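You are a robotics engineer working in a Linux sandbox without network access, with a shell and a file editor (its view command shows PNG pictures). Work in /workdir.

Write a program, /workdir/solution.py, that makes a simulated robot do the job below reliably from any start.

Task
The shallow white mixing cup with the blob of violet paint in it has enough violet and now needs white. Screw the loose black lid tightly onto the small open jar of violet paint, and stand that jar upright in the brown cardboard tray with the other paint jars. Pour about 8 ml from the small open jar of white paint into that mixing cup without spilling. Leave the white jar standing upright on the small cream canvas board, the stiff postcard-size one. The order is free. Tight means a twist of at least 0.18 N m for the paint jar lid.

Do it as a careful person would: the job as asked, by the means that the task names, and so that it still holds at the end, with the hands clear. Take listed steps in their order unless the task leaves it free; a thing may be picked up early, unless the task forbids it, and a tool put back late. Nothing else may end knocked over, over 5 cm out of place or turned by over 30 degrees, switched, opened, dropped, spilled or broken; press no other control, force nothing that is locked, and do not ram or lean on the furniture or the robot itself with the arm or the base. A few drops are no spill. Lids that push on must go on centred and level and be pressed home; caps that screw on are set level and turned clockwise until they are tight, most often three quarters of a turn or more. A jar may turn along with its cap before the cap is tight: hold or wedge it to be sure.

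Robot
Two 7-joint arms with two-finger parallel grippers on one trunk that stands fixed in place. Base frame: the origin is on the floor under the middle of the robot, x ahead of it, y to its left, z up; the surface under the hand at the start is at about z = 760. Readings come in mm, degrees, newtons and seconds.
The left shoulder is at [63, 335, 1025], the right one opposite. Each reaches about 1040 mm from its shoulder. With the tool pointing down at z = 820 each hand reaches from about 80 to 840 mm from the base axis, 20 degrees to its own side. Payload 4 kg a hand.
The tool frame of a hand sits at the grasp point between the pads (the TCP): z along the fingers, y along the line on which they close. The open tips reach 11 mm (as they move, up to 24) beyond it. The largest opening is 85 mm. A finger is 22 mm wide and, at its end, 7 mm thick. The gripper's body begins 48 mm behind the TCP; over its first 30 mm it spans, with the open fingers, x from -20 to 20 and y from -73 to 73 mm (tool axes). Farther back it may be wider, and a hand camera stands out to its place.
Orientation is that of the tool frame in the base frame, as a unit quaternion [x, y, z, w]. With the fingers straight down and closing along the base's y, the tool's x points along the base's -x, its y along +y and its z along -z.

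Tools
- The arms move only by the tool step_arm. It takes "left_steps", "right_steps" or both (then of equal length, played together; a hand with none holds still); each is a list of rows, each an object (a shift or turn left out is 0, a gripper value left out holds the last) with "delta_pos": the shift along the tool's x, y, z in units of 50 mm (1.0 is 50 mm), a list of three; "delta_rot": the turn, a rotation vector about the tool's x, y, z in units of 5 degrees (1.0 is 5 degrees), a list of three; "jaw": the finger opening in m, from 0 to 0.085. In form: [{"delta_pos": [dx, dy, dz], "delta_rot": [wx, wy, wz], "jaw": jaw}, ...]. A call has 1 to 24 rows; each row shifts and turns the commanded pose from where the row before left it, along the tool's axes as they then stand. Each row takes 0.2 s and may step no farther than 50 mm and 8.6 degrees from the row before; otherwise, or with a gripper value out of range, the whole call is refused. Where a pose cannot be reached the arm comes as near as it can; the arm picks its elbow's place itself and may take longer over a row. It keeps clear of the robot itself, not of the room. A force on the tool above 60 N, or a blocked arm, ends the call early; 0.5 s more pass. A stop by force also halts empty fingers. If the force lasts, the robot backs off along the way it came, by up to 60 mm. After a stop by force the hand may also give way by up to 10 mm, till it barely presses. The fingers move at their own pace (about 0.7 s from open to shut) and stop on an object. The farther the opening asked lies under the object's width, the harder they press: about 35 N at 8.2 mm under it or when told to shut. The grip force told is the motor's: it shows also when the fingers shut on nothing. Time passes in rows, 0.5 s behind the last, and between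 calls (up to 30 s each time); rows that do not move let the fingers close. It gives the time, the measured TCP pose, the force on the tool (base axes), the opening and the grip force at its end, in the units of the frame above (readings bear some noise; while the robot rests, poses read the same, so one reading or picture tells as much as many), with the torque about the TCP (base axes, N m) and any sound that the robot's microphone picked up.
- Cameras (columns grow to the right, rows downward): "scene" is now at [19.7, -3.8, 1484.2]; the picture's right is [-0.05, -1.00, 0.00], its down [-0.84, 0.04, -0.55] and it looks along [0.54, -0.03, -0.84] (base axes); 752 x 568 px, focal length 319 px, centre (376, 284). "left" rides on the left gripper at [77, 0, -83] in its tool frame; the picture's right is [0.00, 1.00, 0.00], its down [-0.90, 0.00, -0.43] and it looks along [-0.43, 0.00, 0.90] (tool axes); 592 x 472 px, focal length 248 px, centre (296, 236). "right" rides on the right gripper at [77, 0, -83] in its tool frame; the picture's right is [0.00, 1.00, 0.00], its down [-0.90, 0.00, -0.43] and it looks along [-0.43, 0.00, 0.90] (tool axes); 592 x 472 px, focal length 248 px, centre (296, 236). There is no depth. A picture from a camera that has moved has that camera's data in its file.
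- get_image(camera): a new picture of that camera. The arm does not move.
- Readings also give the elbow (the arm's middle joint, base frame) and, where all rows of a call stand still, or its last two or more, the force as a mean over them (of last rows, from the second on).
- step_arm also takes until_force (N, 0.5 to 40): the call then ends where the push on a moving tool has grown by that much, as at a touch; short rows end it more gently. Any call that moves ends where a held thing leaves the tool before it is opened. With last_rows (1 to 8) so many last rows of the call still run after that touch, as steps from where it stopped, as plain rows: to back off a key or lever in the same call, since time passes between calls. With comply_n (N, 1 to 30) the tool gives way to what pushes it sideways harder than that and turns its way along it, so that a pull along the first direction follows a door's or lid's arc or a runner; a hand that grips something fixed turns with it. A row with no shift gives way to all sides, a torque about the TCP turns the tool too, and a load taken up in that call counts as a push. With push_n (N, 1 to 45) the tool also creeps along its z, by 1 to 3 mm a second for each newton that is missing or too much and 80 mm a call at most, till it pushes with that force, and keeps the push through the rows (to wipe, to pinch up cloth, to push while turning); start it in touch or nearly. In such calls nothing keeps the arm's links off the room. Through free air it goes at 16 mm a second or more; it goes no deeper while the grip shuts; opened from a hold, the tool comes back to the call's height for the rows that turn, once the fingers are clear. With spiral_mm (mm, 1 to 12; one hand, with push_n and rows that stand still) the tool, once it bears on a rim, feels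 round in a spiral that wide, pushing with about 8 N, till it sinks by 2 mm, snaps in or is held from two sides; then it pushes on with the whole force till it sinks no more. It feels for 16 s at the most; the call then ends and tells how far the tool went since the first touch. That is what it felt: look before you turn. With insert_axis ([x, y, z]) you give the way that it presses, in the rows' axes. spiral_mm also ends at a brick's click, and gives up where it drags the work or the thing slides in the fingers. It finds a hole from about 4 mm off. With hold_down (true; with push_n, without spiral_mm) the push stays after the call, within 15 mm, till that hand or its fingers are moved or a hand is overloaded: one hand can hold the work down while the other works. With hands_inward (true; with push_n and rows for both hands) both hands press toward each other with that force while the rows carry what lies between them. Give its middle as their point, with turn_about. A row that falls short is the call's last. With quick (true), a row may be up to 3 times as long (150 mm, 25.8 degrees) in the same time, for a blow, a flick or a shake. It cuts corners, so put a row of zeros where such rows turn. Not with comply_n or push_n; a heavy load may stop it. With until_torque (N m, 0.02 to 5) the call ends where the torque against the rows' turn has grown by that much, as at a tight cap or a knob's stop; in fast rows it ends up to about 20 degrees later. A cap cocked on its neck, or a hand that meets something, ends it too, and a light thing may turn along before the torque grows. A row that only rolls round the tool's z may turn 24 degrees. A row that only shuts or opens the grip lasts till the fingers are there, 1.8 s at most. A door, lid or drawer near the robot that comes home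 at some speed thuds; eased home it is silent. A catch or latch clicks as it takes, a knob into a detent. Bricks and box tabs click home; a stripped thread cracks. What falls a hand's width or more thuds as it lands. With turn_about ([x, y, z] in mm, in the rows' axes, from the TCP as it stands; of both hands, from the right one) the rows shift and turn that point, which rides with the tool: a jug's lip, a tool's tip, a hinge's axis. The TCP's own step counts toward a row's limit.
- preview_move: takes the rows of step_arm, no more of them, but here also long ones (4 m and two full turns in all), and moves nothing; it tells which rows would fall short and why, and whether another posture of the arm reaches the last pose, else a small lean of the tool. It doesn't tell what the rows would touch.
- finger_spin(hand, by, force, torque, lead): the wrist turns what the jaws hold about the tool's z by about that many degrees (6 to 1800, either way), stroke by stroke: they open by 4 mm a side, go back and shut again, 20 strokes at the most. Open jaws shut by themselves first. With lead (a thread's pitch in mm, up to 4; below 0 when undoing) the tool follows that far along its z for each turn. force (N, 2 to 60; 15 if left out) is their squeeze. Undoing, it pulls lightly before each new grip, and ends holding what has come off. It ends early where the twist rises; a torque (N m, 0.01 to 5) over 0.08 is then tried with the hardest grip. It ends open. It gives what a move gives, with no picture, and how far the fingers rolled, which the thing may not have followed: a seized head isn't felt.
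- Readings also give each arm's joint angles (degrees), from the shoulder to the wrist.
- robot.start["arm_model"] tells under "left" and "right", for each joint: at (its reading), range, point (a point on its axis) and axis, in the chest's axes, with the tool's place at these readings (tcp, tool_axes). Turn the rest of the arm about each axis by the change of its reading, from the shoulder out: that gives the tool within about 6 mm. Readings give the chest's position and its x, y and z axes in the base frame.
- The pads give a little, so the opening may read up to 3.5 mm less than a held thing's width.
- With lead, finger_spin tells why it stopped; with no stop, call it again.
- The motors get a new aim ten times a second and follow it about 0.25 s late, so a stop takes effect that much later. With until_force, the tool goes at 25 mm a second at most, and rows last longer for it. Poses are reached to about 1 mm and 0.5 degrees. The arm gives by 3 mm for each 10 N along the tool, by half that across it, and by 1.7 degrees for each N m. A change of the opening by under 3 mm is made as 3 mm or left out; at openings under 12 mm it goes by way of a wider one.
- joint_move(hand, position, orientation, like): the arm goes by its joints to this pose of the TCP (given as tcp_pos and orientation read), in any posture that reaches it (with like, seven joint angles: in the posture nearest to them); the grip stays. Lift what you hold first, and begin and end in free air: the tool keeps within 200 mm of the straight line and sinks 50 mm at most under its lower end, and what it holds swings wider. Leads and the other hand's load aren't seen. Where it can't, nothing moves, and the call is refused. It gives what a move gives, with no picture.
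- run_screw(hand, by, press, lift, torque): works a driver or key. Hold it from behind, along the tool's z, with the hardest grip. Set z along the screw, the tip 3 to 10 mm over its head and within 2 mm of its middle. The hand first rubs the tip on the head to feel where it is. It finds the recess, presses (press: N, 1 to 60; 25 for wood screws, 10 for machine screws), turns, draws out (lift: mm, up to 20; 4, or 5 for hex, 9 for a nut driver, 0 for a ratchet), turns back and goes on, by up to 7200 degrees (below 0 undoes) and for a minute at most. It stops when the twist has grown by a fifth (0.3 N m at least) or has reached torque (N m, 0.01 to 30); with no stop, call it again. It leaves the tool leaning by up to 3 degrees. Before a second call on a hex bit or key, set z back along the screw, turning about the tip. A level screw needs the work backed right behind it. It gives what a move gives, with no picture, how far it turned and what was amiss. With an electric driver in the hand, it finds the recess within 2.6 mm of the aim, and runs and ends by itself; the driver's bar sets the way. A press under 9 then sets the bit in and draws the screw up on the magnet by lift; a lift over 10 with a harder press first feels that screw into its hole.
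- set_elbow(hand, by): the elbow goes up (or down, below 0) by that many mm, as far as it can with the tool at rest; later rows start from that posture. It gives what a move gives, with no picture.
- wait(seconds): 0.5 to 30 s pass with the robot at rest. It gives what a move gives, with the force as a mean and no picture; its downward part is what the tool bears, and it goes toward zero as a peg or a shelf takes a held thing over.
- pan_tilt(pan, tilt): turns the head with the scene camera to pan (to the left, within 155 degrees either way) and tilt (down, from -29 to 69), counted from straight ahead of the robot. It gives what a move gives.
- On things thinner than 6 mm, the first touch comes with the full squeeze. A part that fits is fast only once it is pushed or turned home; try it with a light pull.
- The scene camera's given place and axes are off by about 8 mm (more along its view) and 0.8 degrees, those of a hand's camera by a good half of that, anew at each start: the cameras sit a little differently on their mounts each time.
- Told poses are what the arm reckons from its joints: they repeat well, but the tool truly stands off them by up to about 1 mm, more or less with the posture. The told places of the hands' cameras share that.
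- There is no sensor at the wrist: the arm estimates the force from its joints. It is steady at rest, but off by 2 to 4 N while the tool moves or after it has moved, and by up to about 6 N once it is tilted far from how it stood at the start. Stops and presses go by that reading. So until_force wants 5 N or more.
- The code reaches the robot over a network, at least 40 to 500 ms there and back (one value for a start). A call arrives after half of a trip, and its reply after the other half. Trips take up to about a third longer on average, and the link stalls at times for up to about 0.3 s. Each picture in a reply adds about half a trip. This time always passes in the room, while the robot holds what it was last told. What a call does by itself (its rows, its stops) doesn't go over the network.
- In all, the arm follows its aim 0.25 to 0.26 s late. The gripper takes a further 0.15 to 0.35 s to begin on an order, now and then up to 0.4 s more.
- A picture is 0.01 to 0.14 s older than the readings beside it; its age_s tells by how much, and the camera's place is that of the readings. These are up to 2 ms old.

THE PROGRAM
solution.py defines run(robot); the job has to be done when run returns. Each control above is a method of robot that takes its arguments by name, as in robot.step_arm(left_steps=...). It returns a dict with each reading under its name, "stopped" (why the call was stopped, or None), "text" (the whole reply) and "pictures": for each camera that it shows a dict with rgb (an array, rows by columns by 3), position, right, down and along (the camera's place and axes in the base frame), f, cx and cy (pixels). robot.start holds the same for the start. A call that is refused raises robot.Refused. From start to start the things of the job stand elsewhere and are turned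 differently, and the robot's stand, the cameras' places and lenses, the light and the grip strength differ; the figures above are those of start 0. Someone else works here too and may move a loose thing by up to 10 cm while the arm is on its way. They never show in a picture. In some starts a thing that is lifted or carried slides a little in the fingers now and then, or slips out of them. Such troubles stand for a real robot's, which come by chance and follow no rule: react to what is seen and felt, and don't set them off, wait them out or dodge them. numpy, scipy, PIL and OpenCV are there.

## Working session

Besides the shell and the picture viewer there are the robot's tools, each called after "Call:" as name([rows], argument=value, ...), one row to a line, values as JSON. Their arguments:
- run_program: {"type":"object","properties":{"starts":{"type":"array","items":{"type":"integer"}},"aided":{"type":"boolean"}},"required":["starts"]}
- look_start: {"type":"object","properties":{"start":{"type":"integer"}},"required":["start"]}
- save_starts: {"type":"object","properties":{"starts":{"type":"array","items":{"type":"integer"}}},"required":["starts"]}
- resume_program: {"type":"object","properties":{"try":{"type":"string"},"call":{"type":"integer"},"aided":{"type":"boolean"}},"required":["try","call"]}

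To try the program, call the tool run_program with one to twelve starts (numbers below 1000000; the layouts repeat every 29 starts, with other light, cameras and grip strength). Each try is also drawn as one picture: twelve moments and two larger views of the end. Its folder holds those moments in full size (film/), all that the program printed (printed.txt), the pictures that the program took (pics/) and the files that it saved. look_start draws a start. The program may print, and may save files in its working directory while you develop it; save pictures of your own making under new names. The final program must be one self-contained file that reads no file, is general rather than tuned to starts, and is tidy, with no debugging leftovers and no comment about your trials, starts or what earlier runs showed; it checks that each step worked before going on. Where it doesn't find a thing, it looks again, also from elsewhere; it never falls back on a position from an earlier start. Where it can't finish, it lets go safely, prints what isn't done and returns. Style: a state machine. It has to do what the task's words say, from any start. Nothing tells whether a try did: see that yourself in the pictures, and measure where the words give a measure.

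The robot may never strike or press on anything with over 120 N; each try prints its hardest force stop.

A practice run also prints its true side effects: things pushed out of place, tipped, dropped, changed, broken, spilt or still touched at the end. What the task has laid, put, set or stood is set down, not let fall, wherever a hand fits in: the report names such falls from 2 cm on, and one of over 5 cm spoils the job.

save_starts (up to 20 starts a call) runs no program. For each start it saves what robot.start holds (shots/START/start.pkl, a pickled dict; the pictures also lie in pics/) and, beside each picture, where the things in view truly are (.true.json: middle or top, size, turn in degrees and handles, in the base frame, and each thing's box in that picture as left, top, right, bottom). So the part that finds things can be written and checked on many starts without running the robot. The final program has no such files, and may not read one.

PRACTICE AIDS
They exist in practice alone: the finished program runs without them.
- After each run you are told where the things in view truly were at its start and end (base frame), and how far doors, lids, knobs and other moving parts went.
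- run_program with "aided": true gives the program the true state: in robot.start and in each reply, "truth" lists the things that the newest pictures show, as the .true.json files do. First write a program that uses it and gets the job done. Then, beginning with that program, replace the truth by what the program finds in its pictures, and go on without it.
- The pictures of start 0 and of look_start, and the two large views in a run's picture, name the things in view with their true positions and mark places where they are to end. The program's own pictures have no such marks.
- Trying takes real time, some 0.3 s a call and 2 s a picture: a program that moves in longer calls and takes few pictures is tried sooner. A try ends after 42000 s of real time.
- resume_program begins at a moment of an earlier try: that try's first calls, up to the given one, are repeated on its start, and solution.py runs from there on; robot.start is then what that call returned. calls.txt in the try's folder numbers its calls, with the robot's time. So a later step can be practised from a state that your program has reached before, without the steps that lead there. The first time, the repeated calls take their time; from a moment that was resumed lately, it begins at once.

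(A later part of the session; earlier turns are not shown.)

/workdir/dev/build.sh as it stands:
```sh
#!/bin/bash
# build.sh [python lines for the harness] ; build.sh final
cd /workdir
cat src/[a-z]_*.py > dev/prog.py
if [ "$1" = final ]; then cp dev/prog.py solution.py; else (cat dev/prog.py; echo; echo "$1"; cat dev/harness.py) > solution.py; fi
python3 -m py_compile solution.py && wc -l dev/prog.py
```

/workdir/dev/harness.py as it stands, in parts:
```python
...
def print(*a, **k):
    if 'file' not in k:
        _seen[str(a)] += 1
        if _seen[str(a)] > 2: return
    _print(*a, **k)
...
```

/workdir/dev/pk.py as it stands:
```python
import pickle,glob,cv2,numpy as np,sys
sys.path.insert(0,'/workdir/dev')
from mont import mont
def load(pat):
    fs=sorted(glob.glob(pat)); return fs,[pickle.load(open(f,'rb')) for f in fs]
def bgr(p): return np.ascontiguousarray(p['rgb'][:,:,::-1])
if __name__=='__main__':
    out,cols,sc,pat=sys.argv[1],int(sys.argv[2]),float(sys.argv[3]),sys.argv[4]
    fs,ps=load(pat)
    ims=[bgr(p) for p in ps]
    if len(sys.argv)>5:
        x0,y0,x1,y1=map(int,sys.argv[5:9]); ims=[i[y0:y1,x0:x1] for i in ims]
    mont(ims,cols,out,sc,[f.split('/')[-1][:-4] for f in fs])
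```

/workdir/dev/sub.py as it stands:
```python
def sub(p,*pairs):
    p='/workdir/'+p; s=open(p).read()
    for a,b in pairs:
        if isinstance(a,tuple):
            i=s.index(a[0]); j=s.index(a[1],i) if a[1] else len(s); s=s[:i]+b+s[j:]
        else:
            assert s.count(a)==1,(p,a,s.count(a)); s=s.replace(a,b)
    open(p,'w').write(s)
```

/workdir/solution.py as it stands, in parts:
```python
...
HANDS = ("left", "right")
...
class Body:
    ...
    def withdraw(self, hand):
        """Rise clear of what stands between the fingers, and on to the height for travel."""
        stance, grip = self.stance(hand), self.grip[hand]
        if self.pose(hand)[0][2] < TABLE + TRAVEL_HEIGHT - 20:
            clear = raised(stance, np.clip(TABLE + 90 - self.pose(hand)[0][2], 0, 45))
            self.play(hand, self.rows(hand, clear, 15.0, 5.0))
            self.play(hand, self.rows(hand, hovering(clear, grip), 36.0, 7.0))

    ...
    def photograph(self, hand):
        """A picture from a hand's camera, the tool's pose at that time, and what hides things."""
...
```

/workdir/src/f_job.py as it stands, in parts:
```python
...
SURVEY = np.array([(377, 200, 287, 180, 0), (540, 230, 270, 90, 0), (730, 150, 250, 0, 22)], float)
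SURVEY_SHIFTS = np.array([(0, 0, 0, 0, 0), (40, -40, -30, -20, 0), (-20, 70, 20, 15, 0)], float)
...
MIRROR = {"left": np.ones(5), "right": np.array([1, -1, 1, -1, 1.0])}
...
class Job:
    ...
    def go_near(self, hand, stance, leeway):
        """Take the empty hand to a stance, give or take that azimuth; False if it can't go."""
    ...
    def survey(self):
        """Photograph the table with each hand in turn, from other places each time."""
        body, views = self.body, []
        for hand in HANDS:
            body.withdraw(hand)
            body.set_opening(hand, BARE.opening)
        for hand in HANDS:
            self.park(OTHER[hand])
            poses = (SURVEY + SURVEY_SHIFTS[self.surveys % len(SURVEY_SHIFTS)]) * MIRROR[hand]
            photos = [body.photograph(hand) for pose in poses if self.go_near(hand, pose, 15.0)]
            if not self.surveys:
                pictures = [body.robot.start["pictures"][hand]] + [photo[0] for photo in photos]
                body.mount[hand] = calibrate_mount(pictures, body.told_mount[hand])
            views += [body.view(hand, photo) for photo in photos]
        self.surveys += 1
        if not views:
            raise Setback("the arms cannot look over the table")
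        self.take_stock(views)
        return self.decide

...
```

```bash
cd /workdir && cat dev/dome.py | head -50; cat dev/strokes.py; cat dev/harness.py | sed -n 1,90p
```

```text
import sys; sys.path.insert(0,'dev')
from pk import *
from scipy.optimize import least_squares
def proj(p,X):
    d=X-p['position']; z=d@p['along']
    return np.stack([p['cx']+p['f']*(d@p['right'])/z,p['cy']+p['f']*(d@p['down'])/z],-1)
def pts(c,R,H,n=2.5):
    t=np.linspace(0,np.pi/2,12); r=R*np.cos(t)**(2/n); z=H*np.sin(t)**(2/n)
    a=np.linspace(0,2*np.pi,72,endpoint=False)
    return np.stack([c[0]+np.outer(r,np.cos(a)),c[1]+np.outer(r,np.sin(a)),c[2]+np.outer(z,0*a+1)],-1).reshape(-1,3)
A=np.linspace(0,2*np.pi,36,endpoint=False); D=np.stack([np.cos(A),np.sin(A)],1)
from math import gamma
for s in [8,37,66]:
    fs,ps=load(f'runs/005_start{s}/p*.pkl')
    for f,p in zip(fs,ps):
        if not any(k in f for k in['t75','t80','t85','t90','t95','t100','top','obl']): continue
        im=p['rgb'].astype(float)
        u=proj(p,np.array([400,103,763.])).round().astype(int)
        w=im[u[1]-3:u[1]+4,u[0]-3:u[0]+4,0].mean()
        m=(im[...,0]>w*0.55).astype(np.uint8)
        m=cv2.morphologyEx(m,cv2.MORPH_OPEN,cv2.getStructuringElement(cv2.MORPH_ELLIPSE,(17,17)))
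        n,l=cv2.connectedComponents(m); k=l[u[1],u[0]]
        if k==0: continue
        yy,xx=np.nonzero(l==k); sup=(np.stack([xx+.5,yy+.5],1)@D.T).max(0)+.35
        def res(x): return np.r_[(proj(p,pts([x[0],x[1],760],x[2],x[3]))@D.T).max(0)-sup,(x[3]-8)*.02]
        r=least_squares(res,[400,100,20,8],loss='soft_l1')
        R,H=r.x[2:]; n=2.5
        t=np.linspace(0,1,200); V=np.trapezoid(2*np.pi*t*(1-t**n)**(1/n),t)*R*R*H/1000
        el=np.degrees(np.arcsin((p['position'][2]-763)/np.linalg.norm(p['position']-[400,103,763])))
        print(s,f.split('/')[-1],r.x.round(1),'rms',np.sqrt((r.fun**2).mean()).round(2),'V',round(V,1),'el',round(el))
import re,sys,glob
for f in sorted(sum([glob.glob(f'runs/{r}_*/log.txt') for r in sys.argv[1:]],[])):
    L=[l for l in open(f) if l.startswith('   .')]; out=[]
    def tw(l): m=re.search(r'Tz (\S+) (\S+)',l); return (float(m[1])-float(m[2]))/2
    for k,l in enumerate(L):
        if 'until_torque' in l and k+2<len(L):
            m=re.search(r'stopped in row (\d+)',l); out.append('%s%+.2f'%('[%s]'%m[1] if m else '',tw(L[k+1])-tw(L[k+2]))); g=re.search(r' w \S+ (\S+)',l)[1]
    if out: print(f.split('/')[1],'F',g,*out)


# ======================= development harness (not part of the final program)
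import pickle as _pk, time as _time, traceback as _tb, sys as _sys
_LOG = open('log.txt', 'w')
_N = dict(upturned='paint jar lid', tray='paint tray', cup='mixing cup', board='postcard-size canvas board', violet='violet paint jar', capped='violet paint jar', lid='paint jar lid', white='white paint jar')
class _D: n = 0; truth = []; state = ''; job = None; t0 = _time.time(); all = {}
def _log(*a):
    print(*[np.round(x, 1).tolist() if isinstance(x, np.ndarray) else round(float(x), 2) if isinstance(x, (float, np.floating)) else x for x in a], file=_LOG, flush=True)
def _true(kind, near=None):
    c = [np.array(t.get('centre', t.get('top'))) for t in _D.all.values() if t['name'] == _N[kind]]
    if kind in ('lid', 'upturned'): c = [x for x in c if x[2] < 790] or c
    if not c: return None
    return min(c, key=lambda x: length(x[:2] - near[:2])) if near is not None else c[0]
def _held(body, h, tr):
    kind = body.holds[h]
    if not kind or not tr: return []
    g = body.grip[h]; P, R = body.pose(h); mid = P + R @ (g.foot + (5 if kind in ('lid', 'upturned') else 19) * UP @ tool_axes(0.0, g.lean))
    c = [t for t in tr if t['name'] == _N[kind] and 'centre' in t]
    if not c: return []
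    t = min(c, key=lambda t: length(np.array(t['centre']) - mid))
    return ['HELD', kind, (np.array(t['centre']) - mid) @ R @ tool_axes(0.0, g.lean).T, t.get('tilt')]
_print = print; _seen = Counter()
def print(*a, **k):
    if 'file' not in k:
        _seen[str(a)] += 1
        if _seen[str(a)] > 2: return
    _print(*a, **k)
_call = Body.call
def _wcall(self, control, **k):
    r = _call(self, control, **k)
    tr = r.get('truth')
    if control == 'get_image' and tr:
        _D.truth = tr
        for t in tr:
            if t['name'] != 'paint jar lid' or t['centre'][0] < 690 or t['centre'][2] < 785: _D.all[t['name']] = t
    if control != 'get_image':
        h = k.get('hand') or ('right' if 'right_steps' in k else 'left')
        ex = [l[:150] for l in r['text'].split('\n') if not l.startswith(('left_', 'right_', 'left j', 'right j', 'chest', 'head', 'time'))]
        o = {a: b for a, b in k.items() if a not in ('hand', 'left_steps', 'right_steps', 'position', 'orientation', 'like')}
        _log('   .', r['time'], control[:5], h[0], len(k.get(h + '_steps', [])), o or '', self.stance(h), 'w', self.width(h), r[h + '_gripper_force'], 'F', r[h + '_ft_force'], 'Tz', r['left_ft_torque'][2], r['right_ft_torque'][2], 'q', np.round(r[h + '_joint angles']).astype(int).tolist(), *_held(self, h, tr), *ex)
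    return r
Body.call = _wcall
_photo = Body.photograph
def _wphoto(self, hand):
    p = _photo(self, hand); _D.n += 1
    pic = dict(p[0]); pic['png'] = cv2.imencode('.png', np.ascontiguousarray(pic.pop('rgb')))[1]
    _pk.dump(dict(pic=pic, pose=p[1], hidden=p[2], hand=hand, mount=self.mount[hand], told=self.told_mount[hand], truth=_D.truth, all=dict(_D.all), known=dict(_D.job.known), stance=self.stance(hand), grip=tuple(self.grip[hand]), holds=dict(self.holds), state=_D.state, time=self.state['time']), open(f'v{_D.n:03d}_{_D.state}.pkl', 'wb'))
    _log('  pic', _D.n, hand, *[(t['name'][:6], t['centre'], t['yaw'], t['tilt']) for t in _D.truth if t['name'] == _N.get(self.holds[hand])][:0 if self.holds[hand] == 'lid' else 1])
    return p
Body.photograph = _wphoto
_find = find
def find(views, kind, top, known, near=None, within=0.0):
    t = _time.time(); f = _find(views, kind, top, known, near, within); T = _true(kind, f)
    _log('  find', kind, within, f, 'ERR' if T is not None else '', (f[:2] - T[:2] if f is not None else T) if T is not None else '', f'{_time.time() - t:.1f}s')
    return f
_plan = Planner.plan
def _wplan(self, stops, grip, load=None, start=None):
    t = _time.time(); p = _plan(self, stops, grip, load, start)
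    _log('  plan', grip.lean, load, *(['NONE'] if p is None else ['cost', p.cost, *[w[0] for w in p.ways], np.array(p.heights), '' if p.posture is None else np.degrees(p.posture).round()]), f'{_time.time() - t:.1f}s')
    return p
Planner.plan = _wplan
def _wrapfn(name):
    f = globals()[name]
    def w(*a, **k):
        r = f(*a, **k); _log('  ' + name, *(r if isinstance(r, tuple) else [r])); return r
    globals()[name] = w
for _n in ('lid_in_hand', 'mouth_of_jar') + tuple(globals().get('_EXTRA', ())): _wrapfn(_n)
def _wrapstate(name):
    f = getattr(Job, name)
    def w(self):
        _D.state = name; _log('STATE', name, self.body.state['time'], f'real {_time.time() - _D.t0:.0f}')
        try: r = f(self)
        except Setback as e: _log('SETBACK', e); raise
        if name == 'survey': _pk.dump(dict(mount=self.body.mount, known=self.known, clutter=self.clutter, paper=self.paper, lids=self.tray_jars, start={k: v for k, v in self.body.robot.start.items() if k != 'pictures'}), open(f'survey{self.surveys}.pkl', 'wb'))
        if name in globals().get('_STOP_AFTER', ()): return None
        return r
    setattr(Job, name, w)
for _n in ('survey', 'recover', 'finish', 'hold_jar', 'shift_jar', 'take_lid', 'seat_lid', 'reach_for_lid', 'screw_lid', 'take_capped', 'stow_capped', 'take_white', 'pour', 'place_white', 'turn_lid_over', 'bring_lid_near', 'loosen_lid', 'inspect'):
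    if hasattr(Job, _n): _wrapstate(_n)
def run(robot):
    if robot.start['time'] > 1:
        real = robot; st = dict(robot.start); _log('resumed; keys', list(st), list(st.get('pictures', ())))
        st.update(robot.step_arm(left_steps=[{'jaw': .085}, {}], right_steps=[{'jaw': .085}, {}]))
        st['pictures'] = {h: robot.get_image(camera=h)['pictures'][h] for h in HANDS}
        class P:
            start = st
            def __getattr__(self, k): return getattr(real, k)
        robot = P()
    _D.job = Job(robot)
```

```bash
cd /workdir && awk '{printf "%s:%s:%s ", $1,$2,substr($4,1,5)} END{print ""}' runs/023_start1024/calls.txt | cut -c1-1500; grep -c . runs/023_start1024/calls.txt; grep -v "step_arm$\|get_image$\|joint_move$\|wait$" runs/023_start1024/calls.txt; grep -l "refused" runs/0[12]*/printed.txt; cat runs/0{19,2}*/printed.txt | sort | uniq -c
```

```text
1:1.0:step_ 2:2.0:step_ 3:3.8:joint 4:5.6:joint 5:5.7:get_i 6:20.1:joint 7:20.2:get_i 8:25.2:joint 9:25.3:get_i 10:32.5:joint 11:48.1:joint 12:48.2:get_i 13:62.2:joint 14:62.2:get_i 15:67.2:joint 16:67.2:get_i 17:84.1:joint 18:97.4:joint 19:98.8:step_ 20:98.8:get_i 21:101.1:step_ 22:101.2:get_i 23:102.3:step_ 24:104.9:step_ 25:105.9:step_ 26:107.5:step_ 27:107.6:get_i 28:108.7:step_ 29:108.8:get_i 30:109.9:step_ 31:111.3:step_ 32:112.7:step_ 33:113.8:step_ 34:114.8:step_ 35:116.4:step_ 36:121.5:joint 37:129.4:joint 38:129.5:get_i 39:142.8:joint 40:142.9:get_i 41:148.5:joint 42:148.6:get_i 43:153.8:joint 44:160.1:joint 45:160.2:get_i 46:173.6:joint 47:173.6:get_i 48:179.1:joint 49:179.2:get_i 50:191.5:joint 51:197.7:joint 52:199.3:step_ 53:199.4:get_i 54:201.7:step_ 55:202.7:step_ 56:203.7:step_ 57:203.8:get_i 58:204.8:step_ 59:207.4:step_ 60:208.4:step_ 61:210.0:step_ 62:210.1:get_i 63:211.2:step_ 64:211.3:get_i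 65:212.3:step_ 66:212.4:get_i 67:213.5:step_ 68:213.6:get_i 69:214.8:step_ 70:214.9:get_i 71:216.0:step_ 72:216.1:get_i 73:217.2:step_ 74:217.2:get_i 75:218.3:step_ 76:218.4:get_i 77:219.5:step_ 78:222.8:step_ 79:224.3:step_ 80:225.8:step_ 81:227.2:step_ 82:231.0:joint 83:232.0:step_ 84:232.1:get_i 85:234.4:step_ 86:234.5:get_i 87:235.7:step_ 88:236.7:step_ 89:237.7:step_ 90:240.3:step_ 91:241.3:step_ 92:242.3:step_ 93:243.7:step_ 94:243.8:get_i 95:252.0:joint 96:253.6:step_ 97:253.7:get_i 98:256.2:step_ 99:256.2:get_i 100:257.3:step_ 101:258.7:step_ 102:259.7:step_ 1
319
runs/011_start13/printed.txt
runs/011_start2/printed.txt
runs/011_start22/printed.txt
runs/011_start25/printed.txt
runs/011_start9/printed.txt
runs/023_start1024/printed.txt
      1 Setback: joint_move was refused: it found no way there; nothing moved.
      1 Setback: the capped violet jar has slid in the right hand.
      1 Setback: the capped violet jar slipped out of the left hand.
      1 Setback: the capped violet jar slipped out of the right hand.
      1 Setback: the lid slipped out of the left hand.
      1 Setback: the tray is not where it was.
      1 Setback: the violet jar has slid in the right hand.
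      4 Setback: the violet jar is not where it was.
      1 Setback: the violet jar slipped out of the right hand.
      1 Setback: the white jar has slid in the right hand.
      1 Setback: the white jar slipped out of the left hand.
      1 Setback: there is no clear way to handle the capped violet jar.
      1 Setback: there is no clear way to handle the white jar.
     41 The job is done.
```

```bash
cd /workdir && awk 'NR>185{printf "%s:%s:%s ", $1,$2,substr($4,1,1)} END{print ""}' runs/023_start1024/calls.txt | cut -c1-2200; ls runs/023_start1024/pics/*.png | xargs -n1 basename | sed 's/.png//' | tr '\n' ' ' | cut -c400-; python3 - <<'EOF'
import json,glob,numpy as np
for f in sorted(glob.glob('/workdir/runs/023_start1024/pics/2*.json')):
    d=json.load(open(f)); print(f[-14:-5],np.round(d['position']).astype(int).tolist(),end='; ')
EOF
```

```text
186:424.3:g 187:425.6:s 188:425.7:g 189:426.8:s 190:426.9:g 191:428.8:s 192:428.9:g 193:430.8:s 194:430.9:g 195:431.9:s 196:432.0:g 197:433.1:s 198:433.2:g 199:434.3:s 200:434.4:g 201:435.4:s 202:435.5:g 203:436.6:s 204:436.7:g 205:437.8:s 206:437.9:g 207:438.0:g 208:440.3:s 209:440.4:g 210:442.4:s 211:442.5:g 212:442.7:g 213:443.8:s 214:447.6:s 215:451.4:s 216:452.8:s 217:454.0:s 218:455.3:s 219:455.4:g 220:460.8:j 221:464.6:s 222:465.6:s 223:467.2:s 224:468.6:s 225:473.1:j 226:473.2:g 227:485.8:j 228:485.9:g 229:492.0:j 230:492.1:g 231:499.5:j 232:507.2:j 233:507.3:g 234:522.1:j 235:522.1:g 236:536.1:j 237:536.2:g 238:552.5:j 239:562.6:j 240:564.0:s 241:564.1:g 242:566.4:s 243:566.5:g 244:567.6:s 245:570.4:s 246:571.4:s 247:572.3:s 248:573.3:s 249:574.3:s 250:576.2:s 251:576.3:g 252:577.6:s 253:577.7:g 254:578.8:s 255:578.8:g 256:579.9:s 257:580.0:g 258:580.2:g 259:581.4:s 260:581.5:g 261:582.6:s 262:582.7:g 263:582.9:g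 264:585.8:s 265:585.8:g 266:589.3:s 267:590.7:s 268:592.3:w 269:592.4:g 270:596.9:s 271:598.7:s 272:600.3:w 273:600.4:g 274:604.9:s 275:606.9:s 276:608.5:w 277:608.6:g 278:613.5:s 279:615.9:s 280:617.5:w 281:617.6:g 282:620.3:s 283:622.5:s 284:622.5:g 285:623.7:s 286:623.8:g 287:625.0:s 288:625.1:g 289:626.3:s 290:626.4:g 291:627.5:s 292:627.6:g 293:628.8:s 294:628.9:g 295:630.7:s 296:630.8:g 297:632.0:s 298:632.0:g 299:633.3:s 300:633.4:g 301:634.5:s 302:634.6:g 303:634.8:g 304:636.6:s 305:636.7:g 306:637.8:s 307:637.9:g 308:639.0:s 309:639.1:g 310:640.1:s 311:640.2:g 312:640.4:g 313:641.5:s 314:644.6:s 315:646.2:s 316:647.8:s 317:649.9:s 318:650.0:g 319:654.5:j 
eft 225_left 227_left 229_left 231_left 233_left 236_left 238_left 239_left 241_left 243_left 244_left 251_left 260_left 263_left 265_left 268_right 271_right 273_right 278_left 280_left 288_left 290_left 292_left 294_left 295_left 297_left 300_left 301_left 303_left 307_left 311_left 315_left 320_left 323_left 325_left 327_left 329_left 331_left 333_left 335_left 337_left 339_left 341_left 342_left 344_left 346_left 348_left 350_left 351_left 358_left 
/210_left [502, -8, 1059]; /212_left [501, -55, 965]; /217_left [502, -57, 918]; /219_left [501, -56, 932]; /221_left [528, -35, 932]; /223_left [556, -14, 934]; /225_left [584, 6, 932]; /227_left [611, 28, 932]; /229_left [639, 46, 933]; /231_left [668, 65, 932]; /233_left [698, 82, 932]; /236_left [726, 99, 933]; /238_left [759, 118, 933]; /239_left [759, 118, 933]; /241_left [759, 118, 992]; /243_left [921, 96, 992]; /244_left [921, 97, 992]; /251_left [896, 119, 1060]; /260_left [284, 249, 1150]; /263_left [501, 373, 1133]; /265_left [750, 230, 1136]; 268_right [283, -250, 1150]; 271_right [500, -374, 1133]; 273_right [749, -230, 1136]; /278_left [383, 354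, 1062]; /280_left [373, 300, 944]; /288_left [373, 301, 898]; /290_left [373, 301, 914]; /292_left [366, 273, 913]; /294_left [359, 244, 914]; /295_left [358, 244, 914]; /297_left [363, 202, 914]; 
```

```bash
cd /workdir && cat > /tmp/e.py <<'EOF'
exec(open('/workdir/dev/sub.py').read())
sub('src/f_job.py',
('''        body, views = self.body, []
        for hand in HANDS:
            body.withdraw(hand)
''','''        body, views = self.body, []
        poses = SURVEY + SURVEY_SHIFTS[self.surveys % len(SURVEY_SHIFTS)]
        self.surveys += 1
        for hand in HANDS:
            body.withdraw(hand)
'''),
('''            poses = (SURVEY + SURVEY_SHIFTS[self.surveys % len(SURVEY_SHIFTS)]) * MIRROR[hand]
            photos = [body.photograph(hand) for pose in poses if self.go_near(hand, pose, 15.0)]
            if not self.surveys:
''','''            photos = [body.photograph(hand) for pose in poses * MIRROR[hand]
                      if self.go_near(hand, pose, 15.0)]
            if body.mount[hand] is body.told_mount[hand]:
'''),
('''        self.surveys += 1
        if not views:''','''        if not views:'''))
EOF
python3 /tmp/e.py; dev/build.sh final; awk 'length>100' solution.py; md5sum solution.py
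```

```text
1779 dev/prog.py
479631dab47849d1622532abb644e65a  solution.py
```

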